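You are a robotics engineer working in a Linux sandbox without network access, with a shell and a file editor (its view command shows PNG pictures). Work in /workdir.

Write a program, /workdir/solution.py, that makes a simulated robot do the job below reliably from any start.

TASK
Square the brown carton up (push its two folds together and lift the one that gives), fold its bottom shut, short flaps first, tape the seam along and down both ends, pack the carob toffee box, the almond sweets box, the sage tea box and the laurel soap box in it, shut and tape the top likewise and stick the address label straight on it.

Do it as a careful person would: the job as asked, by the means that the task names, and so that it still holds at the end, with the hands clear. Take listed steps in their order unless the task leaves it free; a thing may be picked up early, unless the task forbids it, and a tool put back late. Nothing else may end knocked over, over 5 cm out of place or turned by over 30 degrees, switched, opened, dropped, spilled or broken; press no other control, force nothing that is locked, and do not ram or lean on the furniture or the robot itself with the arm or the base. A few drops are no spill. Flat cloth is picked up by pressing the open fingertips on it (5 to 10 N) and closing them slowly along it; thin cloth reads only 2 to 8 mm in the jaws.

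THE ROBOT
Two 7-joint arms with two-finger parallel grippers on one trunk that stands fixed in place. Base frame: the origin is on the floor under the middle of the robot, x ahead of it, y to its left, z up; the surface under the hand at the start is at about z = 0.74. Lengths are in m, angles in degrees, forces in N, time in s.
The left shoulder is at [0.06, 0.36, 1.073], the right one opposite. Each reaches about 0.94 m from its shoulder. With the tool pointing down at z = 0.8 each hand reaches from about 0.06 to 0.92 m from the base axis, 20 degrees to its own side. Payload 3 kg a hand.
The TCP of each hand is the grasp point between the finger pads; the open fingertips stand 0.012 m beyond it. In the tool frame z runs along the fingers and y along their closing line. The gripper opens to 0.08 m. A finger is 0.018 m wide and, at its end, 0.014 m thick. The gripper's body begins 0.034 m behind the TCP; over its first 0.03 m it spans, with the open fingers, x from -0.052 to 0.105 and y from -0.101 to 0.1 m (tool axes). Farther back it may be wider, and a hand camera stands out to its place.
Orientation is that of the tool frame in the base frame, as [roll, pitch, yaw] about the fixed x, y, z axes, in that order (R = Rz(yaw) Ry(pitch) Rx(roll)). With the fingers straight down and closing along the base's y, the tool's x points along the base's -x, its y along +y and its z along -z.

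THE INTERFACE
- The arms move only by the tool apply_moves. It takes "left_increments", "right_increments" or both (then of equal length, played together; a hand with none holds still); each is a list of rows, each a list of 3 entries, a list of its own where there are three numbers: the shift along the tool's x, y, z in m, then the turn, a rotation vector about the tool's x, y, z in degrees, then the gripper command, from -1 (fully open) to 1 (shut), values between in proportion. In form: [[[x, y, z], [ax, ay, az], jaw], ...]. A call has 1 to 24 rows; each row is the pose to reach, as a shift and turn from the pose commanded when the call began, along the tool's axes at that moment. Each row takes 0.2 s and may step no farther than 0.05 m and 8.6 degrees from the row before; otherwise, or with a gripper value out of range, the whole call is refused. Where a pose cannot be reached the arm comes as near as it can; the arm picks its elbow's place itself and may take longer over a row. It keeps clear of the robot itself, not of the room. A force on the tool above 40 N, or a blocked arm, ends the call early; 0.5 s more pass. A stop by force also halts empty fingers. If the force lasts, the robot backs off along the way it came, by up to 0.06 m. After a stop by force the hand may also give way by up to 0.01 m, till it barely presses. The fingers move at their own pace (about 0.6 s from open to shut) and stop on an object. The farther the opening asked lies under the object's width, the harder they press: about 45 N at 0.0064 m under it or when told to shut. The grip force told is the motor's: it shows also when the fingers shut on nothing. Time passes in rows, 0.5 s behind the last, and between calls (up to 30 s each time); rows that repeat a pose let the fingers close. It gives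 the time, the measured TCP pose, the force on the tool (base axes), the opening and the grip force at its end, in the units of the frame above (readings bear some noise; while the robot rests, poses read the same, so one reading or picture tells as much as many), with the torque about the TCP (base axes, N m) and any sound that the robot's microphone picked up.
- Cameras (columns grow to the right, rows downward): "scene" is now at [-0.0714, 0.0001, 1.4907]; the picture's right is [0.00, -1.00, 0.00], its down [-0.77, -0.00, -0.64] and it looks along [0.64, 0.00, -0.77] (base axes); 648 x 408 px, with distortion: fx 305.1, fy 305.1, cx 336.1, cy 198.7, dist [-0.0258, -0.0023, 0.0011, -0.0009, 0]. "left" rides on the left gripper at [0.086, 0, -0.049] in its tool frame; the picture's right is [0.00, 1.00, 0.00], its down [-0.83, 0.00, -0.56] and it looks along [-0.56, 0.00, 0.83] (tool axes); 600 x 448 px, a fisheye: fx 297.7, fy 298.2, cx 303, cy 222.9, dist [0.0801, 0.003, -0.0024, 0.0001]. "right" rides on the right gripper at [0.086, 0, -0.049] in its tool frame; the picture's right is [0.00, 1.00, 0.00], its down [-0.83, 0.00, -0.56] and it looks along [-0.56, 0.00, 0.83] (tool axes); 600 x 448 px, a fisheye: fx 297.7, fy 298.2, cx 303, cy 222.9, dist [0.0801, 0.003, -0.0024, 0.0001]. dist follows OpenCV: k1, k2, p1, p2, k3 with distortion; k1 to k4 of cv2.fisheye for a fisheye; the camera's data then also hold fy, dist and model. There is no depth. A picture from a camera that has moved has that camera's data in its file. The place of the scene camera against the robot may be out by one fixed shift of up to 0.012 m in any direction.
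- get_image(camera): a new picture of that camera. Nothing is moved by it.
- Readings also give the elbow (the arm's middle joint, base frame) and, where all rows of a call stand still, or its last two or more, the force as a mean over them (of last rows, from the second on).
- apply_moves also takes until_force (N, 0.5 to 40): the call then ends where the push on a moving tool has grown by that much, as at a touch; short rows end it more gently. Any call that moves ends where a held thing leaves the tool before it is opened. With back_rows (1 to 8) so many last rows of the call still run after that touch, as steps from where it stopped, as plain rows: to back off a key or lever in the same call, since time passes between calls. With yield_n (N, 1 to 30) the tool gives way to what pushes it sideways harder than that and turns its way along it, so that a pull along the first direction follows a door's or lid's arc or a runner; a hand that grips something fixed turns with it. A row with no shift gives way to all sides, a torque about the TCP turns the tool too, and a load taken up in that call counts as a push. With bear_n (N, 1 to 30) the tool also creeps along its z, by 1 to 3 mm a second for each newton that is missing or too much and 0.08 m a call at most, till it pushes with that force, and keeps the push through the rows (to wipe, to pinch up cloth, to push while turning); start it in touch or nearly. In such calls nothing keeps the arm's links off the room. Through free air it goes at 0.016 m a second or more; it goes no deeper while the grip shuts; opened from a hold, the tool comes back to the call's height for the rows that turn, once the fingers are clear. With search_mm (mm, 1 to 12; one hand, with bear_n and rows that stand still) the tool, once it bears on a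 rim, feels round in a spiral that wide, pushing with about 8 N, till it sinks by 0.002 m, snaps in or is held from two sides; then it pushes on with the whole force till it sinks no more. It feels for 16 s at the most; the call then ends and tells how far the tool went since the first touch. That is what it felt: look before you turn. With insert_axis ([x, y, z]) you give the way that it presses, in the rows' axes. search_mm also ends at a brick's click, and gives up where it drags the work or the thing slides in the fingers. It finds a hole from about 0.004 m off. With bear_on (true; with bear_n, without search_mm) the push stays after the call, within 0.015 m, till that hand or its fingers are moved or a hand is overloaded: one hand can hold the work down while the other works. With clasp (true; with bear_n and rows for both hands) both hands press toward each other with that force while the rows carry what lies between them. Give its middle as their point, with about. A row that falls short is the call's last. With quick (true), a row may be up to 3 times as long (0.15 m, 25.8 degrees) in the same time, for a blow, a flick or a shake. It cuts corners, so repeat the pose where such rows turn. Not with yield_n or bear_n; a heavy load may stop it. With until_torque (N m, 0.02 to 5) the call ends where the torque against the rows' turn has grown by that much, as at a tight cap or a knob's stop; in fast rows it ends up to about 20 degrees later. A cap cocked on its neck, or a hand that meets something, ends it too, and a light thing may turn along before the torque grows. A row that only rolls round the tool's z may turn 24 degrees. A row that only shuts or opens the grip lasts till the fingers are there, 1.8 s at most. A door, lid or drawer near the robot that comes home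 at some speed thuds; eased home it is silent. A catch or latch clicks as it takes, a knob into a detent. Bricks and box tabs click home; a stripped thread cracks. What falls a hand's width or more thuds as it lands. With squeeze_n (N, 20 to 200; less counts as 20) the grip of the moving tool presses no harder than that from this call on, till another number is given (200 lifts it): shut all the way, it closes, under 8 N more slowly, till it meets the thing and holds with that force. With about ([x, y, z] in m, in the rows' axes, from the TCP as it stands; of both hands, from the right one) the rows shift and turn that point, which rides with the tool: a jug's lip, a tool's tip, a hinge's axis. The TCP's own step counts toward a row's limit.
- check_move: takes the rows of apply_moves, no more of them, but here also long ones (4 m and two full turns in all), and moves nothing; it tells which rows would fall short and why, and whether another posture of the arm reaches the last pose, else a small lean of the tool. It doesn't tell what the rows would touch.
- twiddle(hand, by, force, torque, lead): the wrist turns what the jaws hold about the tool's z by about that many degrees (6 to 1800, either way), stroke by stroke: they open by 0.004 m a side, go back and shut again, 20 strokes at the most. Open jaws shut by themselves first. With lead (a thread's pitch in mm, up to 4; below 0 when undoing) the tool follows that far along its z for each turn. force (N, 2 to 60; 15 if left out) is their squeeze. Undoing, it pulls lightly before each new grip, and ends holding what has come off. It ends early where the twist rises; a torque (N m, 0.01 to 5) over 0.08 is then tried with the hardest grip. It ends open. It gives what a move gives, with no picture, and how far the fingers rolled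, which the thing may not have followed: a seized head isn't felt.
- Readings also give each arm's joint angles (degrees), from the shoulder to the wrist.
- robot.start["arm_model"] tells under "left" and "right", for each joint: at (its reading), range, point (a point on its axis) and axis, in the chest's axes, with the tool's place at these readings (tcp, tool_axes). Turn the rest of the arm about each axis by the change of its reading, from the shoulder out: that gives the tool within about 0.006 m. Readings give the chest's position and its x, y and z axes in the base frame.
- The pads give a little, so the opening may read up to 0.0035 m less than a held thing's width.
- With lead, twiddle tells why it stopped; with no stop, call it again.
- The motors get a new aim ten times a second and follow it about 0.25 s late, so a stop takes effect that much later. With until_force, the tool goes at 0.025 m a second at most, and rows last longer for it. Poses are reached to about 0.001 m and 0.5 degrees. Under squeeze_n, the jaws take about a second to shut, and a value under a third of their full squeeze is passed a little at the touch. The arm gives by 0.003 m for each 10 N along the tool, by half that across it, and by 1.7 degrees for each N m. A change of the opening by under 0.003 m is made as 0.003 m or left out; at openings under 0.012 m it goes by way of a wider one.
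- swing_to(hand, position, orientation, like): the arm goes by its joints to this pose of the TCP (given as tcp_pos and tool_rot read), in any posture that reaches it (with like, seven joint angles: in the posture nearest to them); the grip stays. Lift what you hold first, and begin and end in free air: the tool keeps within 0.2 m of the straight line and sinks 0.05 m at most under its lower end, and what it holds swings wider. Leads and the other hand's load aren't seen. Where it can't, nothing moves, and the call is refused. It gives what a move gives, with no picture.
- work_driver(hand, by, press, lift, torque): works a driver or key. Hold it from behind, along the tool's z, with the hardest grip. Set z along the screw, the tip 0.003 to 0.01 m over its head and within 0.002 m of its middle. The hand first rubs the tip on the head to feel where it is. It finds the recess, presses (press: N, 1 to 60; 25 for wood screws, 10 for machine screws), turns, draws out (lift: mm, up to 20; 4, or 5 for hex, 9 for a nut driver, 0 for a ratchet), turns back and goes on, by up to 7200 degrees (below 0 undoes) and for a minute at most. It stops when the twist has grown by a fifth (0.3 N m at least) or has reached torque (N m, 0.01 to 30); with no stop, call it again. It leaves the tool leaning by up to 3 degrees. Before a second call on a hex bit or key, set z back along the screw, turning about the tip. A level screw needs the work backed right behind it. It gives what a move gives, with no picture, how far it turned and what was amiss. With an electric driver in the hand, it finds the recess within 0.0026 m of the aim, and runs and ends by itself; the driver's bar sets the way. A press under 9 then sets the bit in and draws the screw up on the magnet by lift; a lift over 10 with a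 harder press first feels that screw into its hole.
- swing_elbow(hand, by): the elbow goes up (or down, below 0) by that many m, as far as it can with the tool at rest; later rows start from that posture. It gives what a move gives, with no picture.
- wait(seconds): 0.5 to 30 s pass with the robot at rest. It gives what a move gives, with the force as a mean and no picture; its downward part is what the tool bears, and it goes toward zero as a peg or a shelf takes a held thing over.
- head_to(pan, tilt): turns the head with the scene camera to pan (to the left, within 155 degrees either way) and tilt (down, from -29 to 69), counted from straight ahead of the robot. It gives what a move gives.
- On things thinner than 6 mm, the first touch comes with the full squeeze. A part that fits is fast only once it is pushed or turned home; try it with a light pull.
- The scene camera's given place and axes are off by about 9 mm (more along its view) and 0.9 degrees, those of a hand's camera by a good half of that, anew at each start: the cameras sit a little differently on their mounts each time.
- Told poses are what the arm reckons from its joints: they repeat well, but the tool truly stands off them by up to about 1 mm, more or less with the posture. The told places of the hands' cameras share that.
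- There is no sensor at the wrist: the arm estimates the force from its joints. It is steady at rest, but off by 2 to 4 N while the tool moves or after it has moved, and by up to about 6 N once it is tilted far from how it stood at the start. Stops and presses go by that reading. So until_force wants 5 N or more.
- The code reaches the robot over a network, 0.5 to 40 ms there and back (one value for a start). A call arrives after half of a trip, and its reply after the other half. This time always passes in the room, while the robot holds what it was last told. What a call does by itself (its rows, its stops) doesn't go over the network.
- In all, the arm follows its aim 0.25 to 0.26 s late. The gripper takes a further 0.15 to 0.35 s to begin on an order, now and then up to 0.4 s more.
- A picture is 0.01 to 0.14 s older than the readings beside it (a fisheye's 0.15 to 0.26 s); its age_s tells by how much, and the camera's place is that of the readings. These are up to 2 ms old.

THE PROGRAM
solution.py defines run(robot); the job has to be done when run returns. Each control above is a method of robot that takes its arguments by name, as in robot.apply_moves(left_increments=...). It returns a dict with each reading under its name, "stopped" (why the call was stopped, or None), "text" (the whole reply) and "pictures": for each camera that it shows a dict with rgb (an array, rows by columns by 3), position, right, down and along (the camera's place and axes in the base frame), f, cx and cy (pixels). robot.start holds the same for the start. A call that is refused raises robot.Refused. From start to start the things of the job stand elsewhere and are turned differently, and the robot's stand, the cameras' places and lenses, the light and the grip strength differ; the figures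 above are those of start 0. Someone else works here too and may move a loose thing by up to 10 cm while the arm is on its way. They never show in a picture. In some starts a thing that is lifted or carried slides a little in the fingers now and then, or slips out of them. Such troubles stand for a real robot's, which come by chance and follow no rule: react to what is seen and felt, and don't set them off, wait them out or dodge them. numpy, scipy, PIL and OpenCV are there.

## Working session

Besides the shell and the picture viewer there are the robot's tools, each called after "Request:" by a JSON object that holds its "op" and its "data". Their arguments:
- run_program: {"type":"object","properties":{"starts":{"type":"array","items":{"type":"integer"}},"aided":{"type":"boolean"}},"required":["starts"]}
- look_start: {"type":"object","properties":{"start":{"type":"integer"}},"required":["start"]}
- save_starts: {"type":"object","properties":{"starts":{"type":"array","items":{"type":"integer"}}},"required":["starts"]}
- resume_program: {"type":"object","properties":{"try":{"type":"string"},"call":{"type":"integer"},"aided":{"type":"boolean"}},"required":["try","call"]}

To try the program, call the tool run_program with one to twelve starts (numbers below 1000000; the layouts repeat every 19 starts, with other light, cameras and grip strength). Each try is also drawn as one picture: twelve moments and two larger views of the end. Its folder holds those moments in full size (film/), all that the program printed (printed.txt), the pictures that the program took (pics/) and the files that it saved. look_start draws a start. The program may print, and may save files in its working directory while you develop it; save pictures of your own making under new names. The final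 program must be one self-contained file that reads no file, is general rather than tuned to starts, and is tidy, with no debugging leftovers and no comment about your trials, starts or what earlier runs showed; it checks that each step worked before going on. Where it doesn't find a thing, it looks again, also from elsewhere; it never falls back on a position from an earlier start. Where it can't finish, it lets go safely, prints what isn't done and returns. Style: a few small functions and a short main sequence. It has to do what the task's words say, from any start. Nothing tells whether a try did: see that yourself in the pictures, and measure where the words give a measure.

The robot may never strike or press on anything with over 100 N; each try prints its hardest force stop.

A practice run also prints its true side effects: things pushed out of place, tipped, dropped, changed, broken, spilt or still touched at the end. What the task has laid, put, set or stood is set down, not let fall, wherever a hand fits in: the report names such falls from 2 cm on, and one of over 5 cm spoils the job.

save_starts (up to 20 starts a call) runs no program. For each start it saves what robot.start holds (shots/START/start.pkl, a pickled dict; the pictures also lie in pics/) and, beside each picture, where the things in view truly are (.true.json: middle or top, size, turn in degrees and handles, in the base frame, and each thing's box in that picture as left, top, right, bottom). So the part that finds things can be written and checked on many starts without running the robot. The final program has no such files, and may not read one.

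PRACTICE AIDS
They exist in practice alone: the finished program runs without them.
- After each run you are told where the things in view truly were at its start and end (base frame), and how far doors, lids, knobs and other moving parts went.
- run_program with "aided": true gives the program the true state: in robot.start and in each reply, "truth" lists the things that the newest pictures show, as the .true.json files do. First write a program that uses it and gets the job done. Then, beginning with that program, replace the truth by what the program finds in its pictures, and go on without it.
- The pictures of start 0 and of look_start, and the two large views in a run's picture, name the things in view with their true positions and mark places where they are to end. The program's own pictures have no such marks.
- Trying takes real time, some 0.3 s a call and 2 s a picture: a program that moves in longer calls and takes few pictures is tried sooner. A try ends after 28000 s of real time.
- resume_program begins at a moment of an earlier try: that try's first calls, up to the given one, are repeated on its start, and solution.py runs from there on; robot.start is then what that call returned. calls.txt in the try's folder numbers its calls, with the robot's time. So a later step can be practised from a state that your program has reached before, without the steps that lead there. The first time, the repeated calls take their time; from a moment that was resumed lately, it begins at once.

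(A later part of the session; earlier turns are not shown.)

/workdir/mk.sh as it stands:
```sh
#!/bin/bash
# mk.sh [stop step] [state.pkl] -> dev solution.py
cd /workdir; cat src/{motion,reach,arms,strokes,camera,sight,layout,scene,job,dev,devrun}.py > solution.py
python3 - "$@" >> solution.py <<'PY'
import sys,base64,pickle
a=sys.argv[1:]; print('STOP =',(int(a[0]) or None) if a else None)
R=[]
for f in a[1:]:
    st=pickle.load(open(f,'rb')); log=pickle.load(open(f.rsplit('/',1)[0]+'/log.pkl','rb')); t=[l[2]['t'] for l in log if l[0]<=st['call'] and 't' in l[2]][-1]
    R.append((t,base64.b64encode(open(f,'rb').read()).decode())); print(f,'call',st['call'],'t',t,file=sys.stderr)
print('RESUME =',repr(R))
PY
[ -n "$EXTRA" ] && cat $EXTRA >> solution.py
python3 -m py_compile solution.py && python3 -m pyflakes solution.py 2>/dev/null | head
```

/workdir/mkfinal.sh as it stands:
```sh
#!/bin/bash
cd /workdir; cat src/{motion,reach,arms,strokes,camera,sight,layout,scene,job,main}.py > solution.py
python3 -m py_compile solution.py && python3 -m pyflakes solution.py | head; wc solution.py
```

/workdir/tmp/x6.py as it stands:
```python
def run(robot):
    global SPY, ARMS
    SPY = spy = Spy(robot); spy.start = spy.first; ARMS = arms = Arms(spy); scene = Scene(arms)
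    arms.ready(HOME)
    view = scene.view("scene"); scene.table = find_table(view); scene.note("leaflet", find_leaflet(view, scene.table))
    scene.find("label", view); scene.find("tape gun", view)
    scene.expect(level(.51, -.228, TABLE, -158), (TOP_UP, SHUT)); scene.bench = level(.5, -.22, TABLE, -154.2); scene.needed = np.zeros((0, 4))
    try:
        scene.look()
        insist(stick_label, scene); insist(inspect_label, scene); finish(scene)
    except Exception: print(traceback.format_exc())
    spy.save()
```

View /workdir/tmp/a.png

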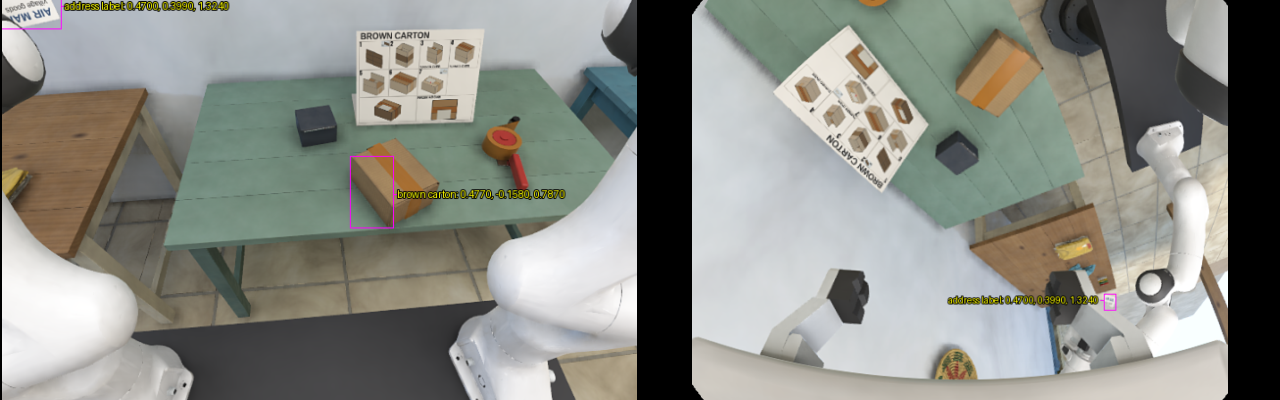

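```bash
cd /workdir && export OMP_NUM_THREADS=1 && sed -i 's/^        scene.look()$/        scene.look(); shove(scene, level(.512, -.226, TABLE, -159)); print("GRIPS", len(label_grips(arms, scene.carton, .02)))/' tmp/x6.py && EXTRA=tmp/x6.py ./mk.sh 0
```

```text
(no output)
```

Request:
{"op": "resume_program", "data": {"try": "097_start82", "call": 616, "aided": true}}

```text
start 82: the program ran to its end; ended at 1101 s after 87 calls; force stops 0; side effects: none; picture: runs/102_start82/film.png
truly, at the start (base frame, m): brown carton middle [0.59, -0.213, 0.742], turned -79.0 degrees; carob toffee box middle [0.449, 0.021, 0.756], turned -71.0 degrees; brown carton inside top [0.551, -0.221, 0.818], turned -79.0 degrees; almond sweets box middle [0.53, 0.2, 0.758], turned -133.0 degrees; sage tea box middle [0.613, -0.043, 0.76], turned 147.0 degrees; laurel soap box middle [0.554, 0.068, 0.755], turned -16.0 degrees; address label middle [0.75, -0.031, 0.815], turned -81.0 degrees; brown carton back bottom flap middle [0.536, -0.376, 0.751], turned to 0.0 degrees (shut 90.0, open 0.0); brown carton front bottom flap middle [0.507, -0.229, 0.742], turned to 0.0 degrees (shut 90.0, open 0.0); brown carton left bottom flap middle [0.506, -0.204, 0.748], turned to 0.0 degrees (shut 90.0, open 0.0); brown carton back wall middle [0.618, -0.361, 0.751], turned to 178.0 degrees (shut 90.0, open 0.0); brown carton left wall middle [0.585, -0.189, 0.748], turned to 2.0 degrees (shut 90.0, open 0.0); label feeder middle [0.775, -0.027, 0.777], turned -81.0 degrees; brown carton back top flap middle [0.7, -0.345, 0.751], turned to 0.0 degrees (shut 90.0, open 0.0); brown carton left top flap middle [0.663, -0.174, 0.748], turned to 0.0 degrees (shut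 90.0, open 0.0); brown carton front top flap middle [0.672, -0.198, 0.742], turned to 0.0 degrees (shut 90.0, open 0.0)
truly, at the end (base frame, m): brown carton middle [0.457, -0.157, 0.787], turned 32.0 degrees; address label middle [0.476, -0.187, 0.835], turned 122.0 degrees; brown carton back top flap middle [0.524, -0.251, 0.833], turned to 90.2 degrees (shut 90.0, open 0.0); brown carton left top flap middle [0.446, -0.253, 0.829], turned to 89.9 degrees (shut 90.0, open 0.0); red tape gun middle [0.621, -0.626, 0.769], turned -13.0 degrees; brown carton back wall middle [0.544, -0.283, 0.787], turned to 92.3 degrees (shut 90.0, open 0.0); brown carton left wall middle [0.415, -0.275, 0.787], turned to 87.7 degrees (shut 90.0, open 0.0); brown carton front top flap middle [0.477, -0.189, 0.833], turned to 90.2 degrees (shut 90.0, open 0.0)
truly, parts that move: brown carton back bottom flap turns from 90 (shut) to 0 (open) degrees: 0 at the start, 0 to 90 on the way, 90 at the end; brown carton front bottom flap turns from 90 (shut) to 0 (open) degrees: 0 at the start, 0 to 90 on the way, 90 at the end; brown carton left bottom flap turns from 90 (shut) to 0 (open) degrees: 0 at the start, 0 to 0 on the way, 0 at the end; brown carton back wall turns from 90 (shut) to 0 (open) degrees: 178 at the start, 92.3 to 178 on the way, 92.3 at the end; brown carton left wall turns from 90 (shut) to 0 (open) degrees: 2 at the start, 2 to 87.7 on the way, 87.7 at the end; brown carton back top flap turns from 90 (shut) to 0 (open) degrees: 0 at the start, 0 to 90.3 on the way, 90.2 at the end; brown carton left top flap turns from 90 (shut) to 0 (open) degrees: 0 at the start, 0 to 90 on the way, 89.9 at the end; brown carton front top flap turns from 90 (shut) to 0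 (open) degrees: 0 at the start, 0 to 90.3 on the way, 90.2 at the end
```

```bash
cd /workdir && grep -v "pic " runs/102_start82/log.txt | sed 's/ b[bt]90.*//' | cut -c1-150 | head -64
```

```text
#1 977s wait L[0.568 -0.202 0.968] F[2.6 0.1 -0.1] w80 R[0.581 -0.634 0.900] F[-0.9 2.2 1.7] w50
#2 982s apply L[0.478 0.460 1.161] F[4.3 -1.1 1.3] w80
#3 984s apply R[0.480 -0.460 1.159] F[-0.6 1.0 1.4] w80
#4 985s wait L[0.478 0.460 1.161] F[2.5 0.2 0.4] w80 R[0.480 -0.460 1.160] F[-0.9 1.5 1.2] w80
  ready 0 / 1 3.63 l0r0 0s
#5 986s head_ L[0.478 0.460 1.161] F[2.6 0.1 0.4] w80 R[0.480 -0.460 1.160] F[-0.9 1.5 1.3] w80
#6 987s wait L[0.478 0.460 1.161] F[2.6 0.1 0.4] w80 R[0.480 -0.460 1.160] F[-1.1 1.4 1.0] w80
  note leafle (0.810,-0.388,-1) 
  note label (0.754,-0.031,8) err[4 0] -1.1
  note tape g (0.624,-0.635,-13) 
  look top (0.497,-0.245,-151) [92 94 90 90 90] sh0.73 err[1 -11] yaw-2.1 tilt90
#11 992s apply L[0.421 -0.106 0.991] F[1.5 -0.1 0.0] w14
#12 996s apply R[0.573 -0.382 0.993] F[-0.9 -0.7 1.2] w12
#13 997s wait L[0.422 -0.106 0.992] F[2.6 2.1 0.5] w14 R[0.573 -0.382 0.993] F[-0.7 0.3 1.4] w12
  ready 0 / 1 3.64 l0r0 0s
  look top (0.492,-0.240,-154) [92 74 90 83 90] sh0.76 err[3 -5] yaw0.8 tilt90
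#17 1000s apply L[0.425 -0.109 0.794] F[2.9 1.7 -0.9] w14 R[0.557 -0.373 0.795] F[-0.5 1.2 1.7] w12
#18 1002s apply L[0.429 -0.118 0.763] F[2.9 0.9 1.5] w14 R[0.551 -0.364 0.765] F[-1.5 -0.6 2.4] w12
#19 1003s apply L[0.439 -0.137 0.763] F[-0.4 3.3 1.1] w14 R[0.542 -0.345 0.764] F[1.9 -3.0 2.2] w12
#20 1004s apply L[0.439 -0.138 0.763] F[-1.3 6.8 1.3] w14 R[0.542 -0.345 0.764] F[3.6 -5.5 0.5] w12
#21 1006s apply L[0.469 -0.119 0.763] F[-0.9 7.4 -1.0] w14 R[0.553 -0.335 0.765] F[3.7 -7.6 0.1] w12
#22 1008s apply L[0.463 -0.101 0.768] F[1.9 -0.7 -1.0] w14 R[0.560 -0.353 0.769] F[-0.9 0.5 2.2] w12
#23 1009s apply L[0.456 -0.082 0.992] F[2.6 1.7 1.1] w14 R[0.567 -0.371 0.993] F[-0.5 0.4 1.2] w12
#24 1010s wait L[0.456 -0.082 0.992] F[1.3 2.1 1.1] w14 R[0.567 -0.371 0.993] F[-1.2 0.4 1.1] w12
  look top (0.514,-0.232,-159) [92 88 90 94 90] sh0.81 err[3 -6] yaw0.1 tilt90
GRIPS 0
#28 1015s apply R[0.571 -0.380 0.994] F[-0.7 -0.3 2.6] w12
#29 1016s apply L[0.457 -0.085 0.993] F[4.0 1.8 -0.9] w14
#30 1017s wait L[0.457 -0.085 0.993] F[4.0 2.0 -0.6] w14 R[0.571 -0.380 0.994] F[-0.6 0.0 2.4] w12
  ready 0 / 1 3.63 r0l0 0s
  look top (0.514,-0.233,-159) [91 87 90 89 90] sh0.84 err[2 -6] yaw0.2 tilt90
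#34 1019s apply L[0.462 -0.095 0.794] F[2.7 0.7 -0.2] w14 R[0.566 -0.370 0.794] F[-0.6 0.5 3.8] w12
#35 1020s apply L[0.466 -0.105 0.764] F[1.6 1.0 1.2] w14 R[0.562 -0.361 0.764] F[-0.4 1.1 2.6] w12
#36 1022s apply L[0.473 -0.124 0.764] F[1.0 5.4 -0.1] w14 R[0.555 -0.342 0.763] F[1.2 -5.1 1.8] w12
#37 1023s apply L[0.474 -0.125 0.764] F[-1.1 10.1 1.7] w14 R[0.555 -0.341 0.763] F[2.1 -7.9 0.3] w12
#38 1025s apply L[0.440 -0.122 0.763] F[-1.0 6.4 -0.1] w14 R[0.561 -0.318 0.764] F[2.7 -7.1 0.7] w12
#39 1026s apply L[0.429 -0.106 0.769] F[1.3 1.1 -0.5] w14 R[0.571 -0.335 0.768] F[-1.7 -0.8 1.4] w12
#40 1028s apply L[0.417 -0.087 0.993] F[3.9 -0.3 -0.4] w14 R[0.582 -0.353 0.993] F[-2.1 0.8 -0.1] w12
#41 1029s wait L[0.417 -0.088 0.993] F[3.4 0.1 -0.7] w14 R[0.582 -0.352 0.993] F[-2.1 0.2 0.7] w12
  look top (0.504,-0.225,-147) [92 90 90 88 90] sh0.84 err[3 -6] yaw0.4 tilt90
#45 1034s apply L[0.645 -0.046 0.915] F[2.6 1.1 0.5] w50
#46 1035s wait L[0.645 -0.046 0.915] F[3.5 1.2 0.7] w50 R[0.582 -0.352 0.993] F[-1.5 0.5 1.2] w12
  ready 0 / 2 3.61 l0r0 0s
  note label (0.749,-0.033,5) err[-1 -2] -3.6
#48 1036s apply L[0.640 -0.043 0.914] F[2.0 0.6 2.0] w50
#49 1038s apply L[0.669 -0.041 0.845] F[2.1 1.0 2.6] w50
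#50 1040s apply L[0.701 -0.038 0.829] F[1.7 1.2 0.2] w50
#51 1045s apply L[0.665 -0.042 0.875] F[3.3 -0.5 -0.4] w0
#52 1048s apply L[0.645 -0.043 0.964] F[1.9 -1.2 0.0] w0
#53 1051s apply R[0.402 -0.243 0.979] F[-0.6 -0.1 1.6] w80
#54 1055s apply L[0.498 -0.186 0.960] F[2.7 0.9 -3.7] w0
#55 1056s wait L[0.498 -0.186 0.960] F[1.3 -0.5 -3.1] w0 R[0.403 -0.243 0.979] F[-1.8 1.0 2.3] w80
  ready 1 / 2 3.01 r0l0 1s
  look top (0.498,-0.213,-148) [ 97  90  90 102 112] sh0.75 err[6 7] yaw0.7 tilt90
#60 1058s apply L[0.493 -0.175 0.960] F[3.9 1.0 -0.6] w0
#61 1059s apply R[0.397 -0.231 0.979] F[0.3 0.5 2.6] w80
#62 1063s apply L[0.522 -0.158 0.866] F[1.6 -1.1 -0.6] w0
#63 1065s apply R[0.448 -0.199 0.869] F[0.0 0.3 3.2] w30
#64 1066s apply R[0.448 -0.199 0.853] F[-0.7 -0.4 3.2] w30
#65 1068s apply R[0.448 -0.199 0.849] F[-3.1 -0.3 11.4] w30
#66 1071s apply L[0.547 -0.142 0.863] F[1.3 -1.6 -1.5] w14
#67 1074s apply L[0.556 0.032 1.015] F[1.8 1.1 -1.9] w14
#68 1075s apply R[0.448 -0.200 0.869] F[1.3 -0.1 -0.7] w30
#69 1076s apply R[0.482 -0.177 0.869] F[0.0 -1.0 0.7] w30
```

```bash
cd /workdir && export OMP_NUM_THREADS=1 && ./mkfinal.sh 2>&1 | tail -1; (python3 tmp/sim.py f 0 9 > tmp/sa.txt 2>&1 & python3 tmp/sim.py f 10 18 > tmp/sb.txt 2>&1; wait); cat tmp/sa.txt tmp/sb.txt | cut -c1-200
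```

```text
  1997  12876 100497 solution.py
0 ok t764 cpu43 n0 k6  
1 ok t823 cpu54 n1 k7  
2 ok t807 cpu52 n1 k7  
3 ok t822 cpu51 n1 k7  
4 ok t840 cpu46 n1 k7  
5 ok t786 cpu43 n1 k6  
6 ok t745 cpu45 n0 k6  
7 ok t792 cpu49 n0 k6  
8 ok t770 cpu48 n1 k6  
9 ok t893 cpu51 n1 k8  ['HIT arms in pack']
10 ok t793 cpu47 n0 k7  
11 ok t833 cpu52 n0 k7  
12 ok t745 cpu45 n0 k6  
13 ok t855 cpu49 n2 k8  
14 ok t877 cpu53 n2 k7  
15 ok t740 cpu46 n0 k6  
16 ok t801 cpu46 n1 k5  
17 ok t787 cpu55 n1 k6  
18 ok t825 cpu54 n0 k8  
```

```bash
cd /workdir && export OMP_NUM_THREADS=1 && cp solution.py tmp/final_103.py; DEEP=1 python3 tmp/sim.py f 9, x v > tmp/s9.txt 2>&1; grep -n "HIT" tmp/s9.txt | head -3; n=$(grep -n "HIT" tmp/s9.txt | head -1 | cut -d: -f1); sed -n "$((n-22)),$((n+12))p" tmp/s9.txt | cut -c1-200
```

```text
197:   ! HIT arms in pack
198:   ! HIT arms in pack
199:   ! HIT arms in pack
      plan 3.58 l0r0 {'l': '(0.479,0.380,0)'} 9 easy
      plan 3.56 l0r0 {'l': '(0.479,0.380,-180)'} 9 easy
      plan 3.58 l0r0 {'l': '(0.479,0.380,0)'} 9 ready
      plan 3.56 l0r0 {'l': '(0.479,0.380,-180)'} 9 ready
      enter left 0 True [  -8   -6    1  151    4   36 -163] [  -6    3    3  153    0   25 -183]
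      plan 3.61 l0r0 {'l': '(0.481,0.380,0)'} 9 poised
      plan 3.55 l0r0 {'l': '(0.426,-0.126,37)'} 3 ready
      enter left 0 True [  12    6   33  128   -5   47 -103] [ 21  20  34 112 -14  52 -81]
      plan 3.58 l0r0 {'l': '(0.426,-0.126,37)'} 3 poised
  > take_box almond sweets box (0.340,0.339,-0) (0.426,-0.126,37)
      plan -2.35 r2l0 {'r': '(0.340,0.339,-0)'} 9 easy
      plan -9.35 r2l0 {'r': '(0.340,0.339,180)'} 9 easy
      withdraw (0.480,0.510,37)[ -10  -20   -8  130   -3   70 -160] (0.480,-0.510,-53)[  64  -52  -64  121  -36   93 -113]
      plan 3.57 l0r0 {'l': '(0.426,-0.126,37)'} 3 take_box
      plan 3.58 l0r0 {'r': '(0.426,-0.126,37)'} 3 take_box
      plan 2.73 r2l0 {'r': '(0.340,0.339,-0)'} 6 easy
      plan 2.90 l0r1 {'r': '(0.340,0.339,180)'} 6 easy
      plan 2.73 r2l0 {'r': '(0.340,0.339,-0)'} 6 ready
      plan 2.90 l0r1 {'r': '(0.340,0.339,180)'} 6 ready
      enter right 1 True [73 21 -6 81  2 79 67] [71 51 -4 72  4 58 66]
      plan 3.44 l0r0 {'r': '(0.340,0.340,180)'} 6 poised
      plan -0.29 r2l0 {'r': '(0.426,-0.126,37)'} 3 ready
   ! HIT arms in pack
   ! HIT arms in pack
   ! HIT arms in pack
   ! HIT arms in pack
   ! HIT arms in pack
   ! HIT arms in pack
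   ! HIT arms in pack
   ! HIT arms in pack
      withdraw (0.480,0.510,37)[ -10  -20   -8  130   -3   70 -160] (0.480,-0.510,180)[ -3 -21 -15 130  -5  70 -15]
      plan 3.44 r2l0 {'r': '(0.426,-0.126,37)'} 3 ready
      enter right 15 True [  35  -22   -2  132   -1   70 -184] [  35  -11   -2  147   -1   44 -184]
      plan 3.66 l0r0 {'r': '(0.426,-0.126,37)'} 3 poised
  > take_box sage tea box (0.620,0.419,-0) (0.494,-0.074,-143)
```

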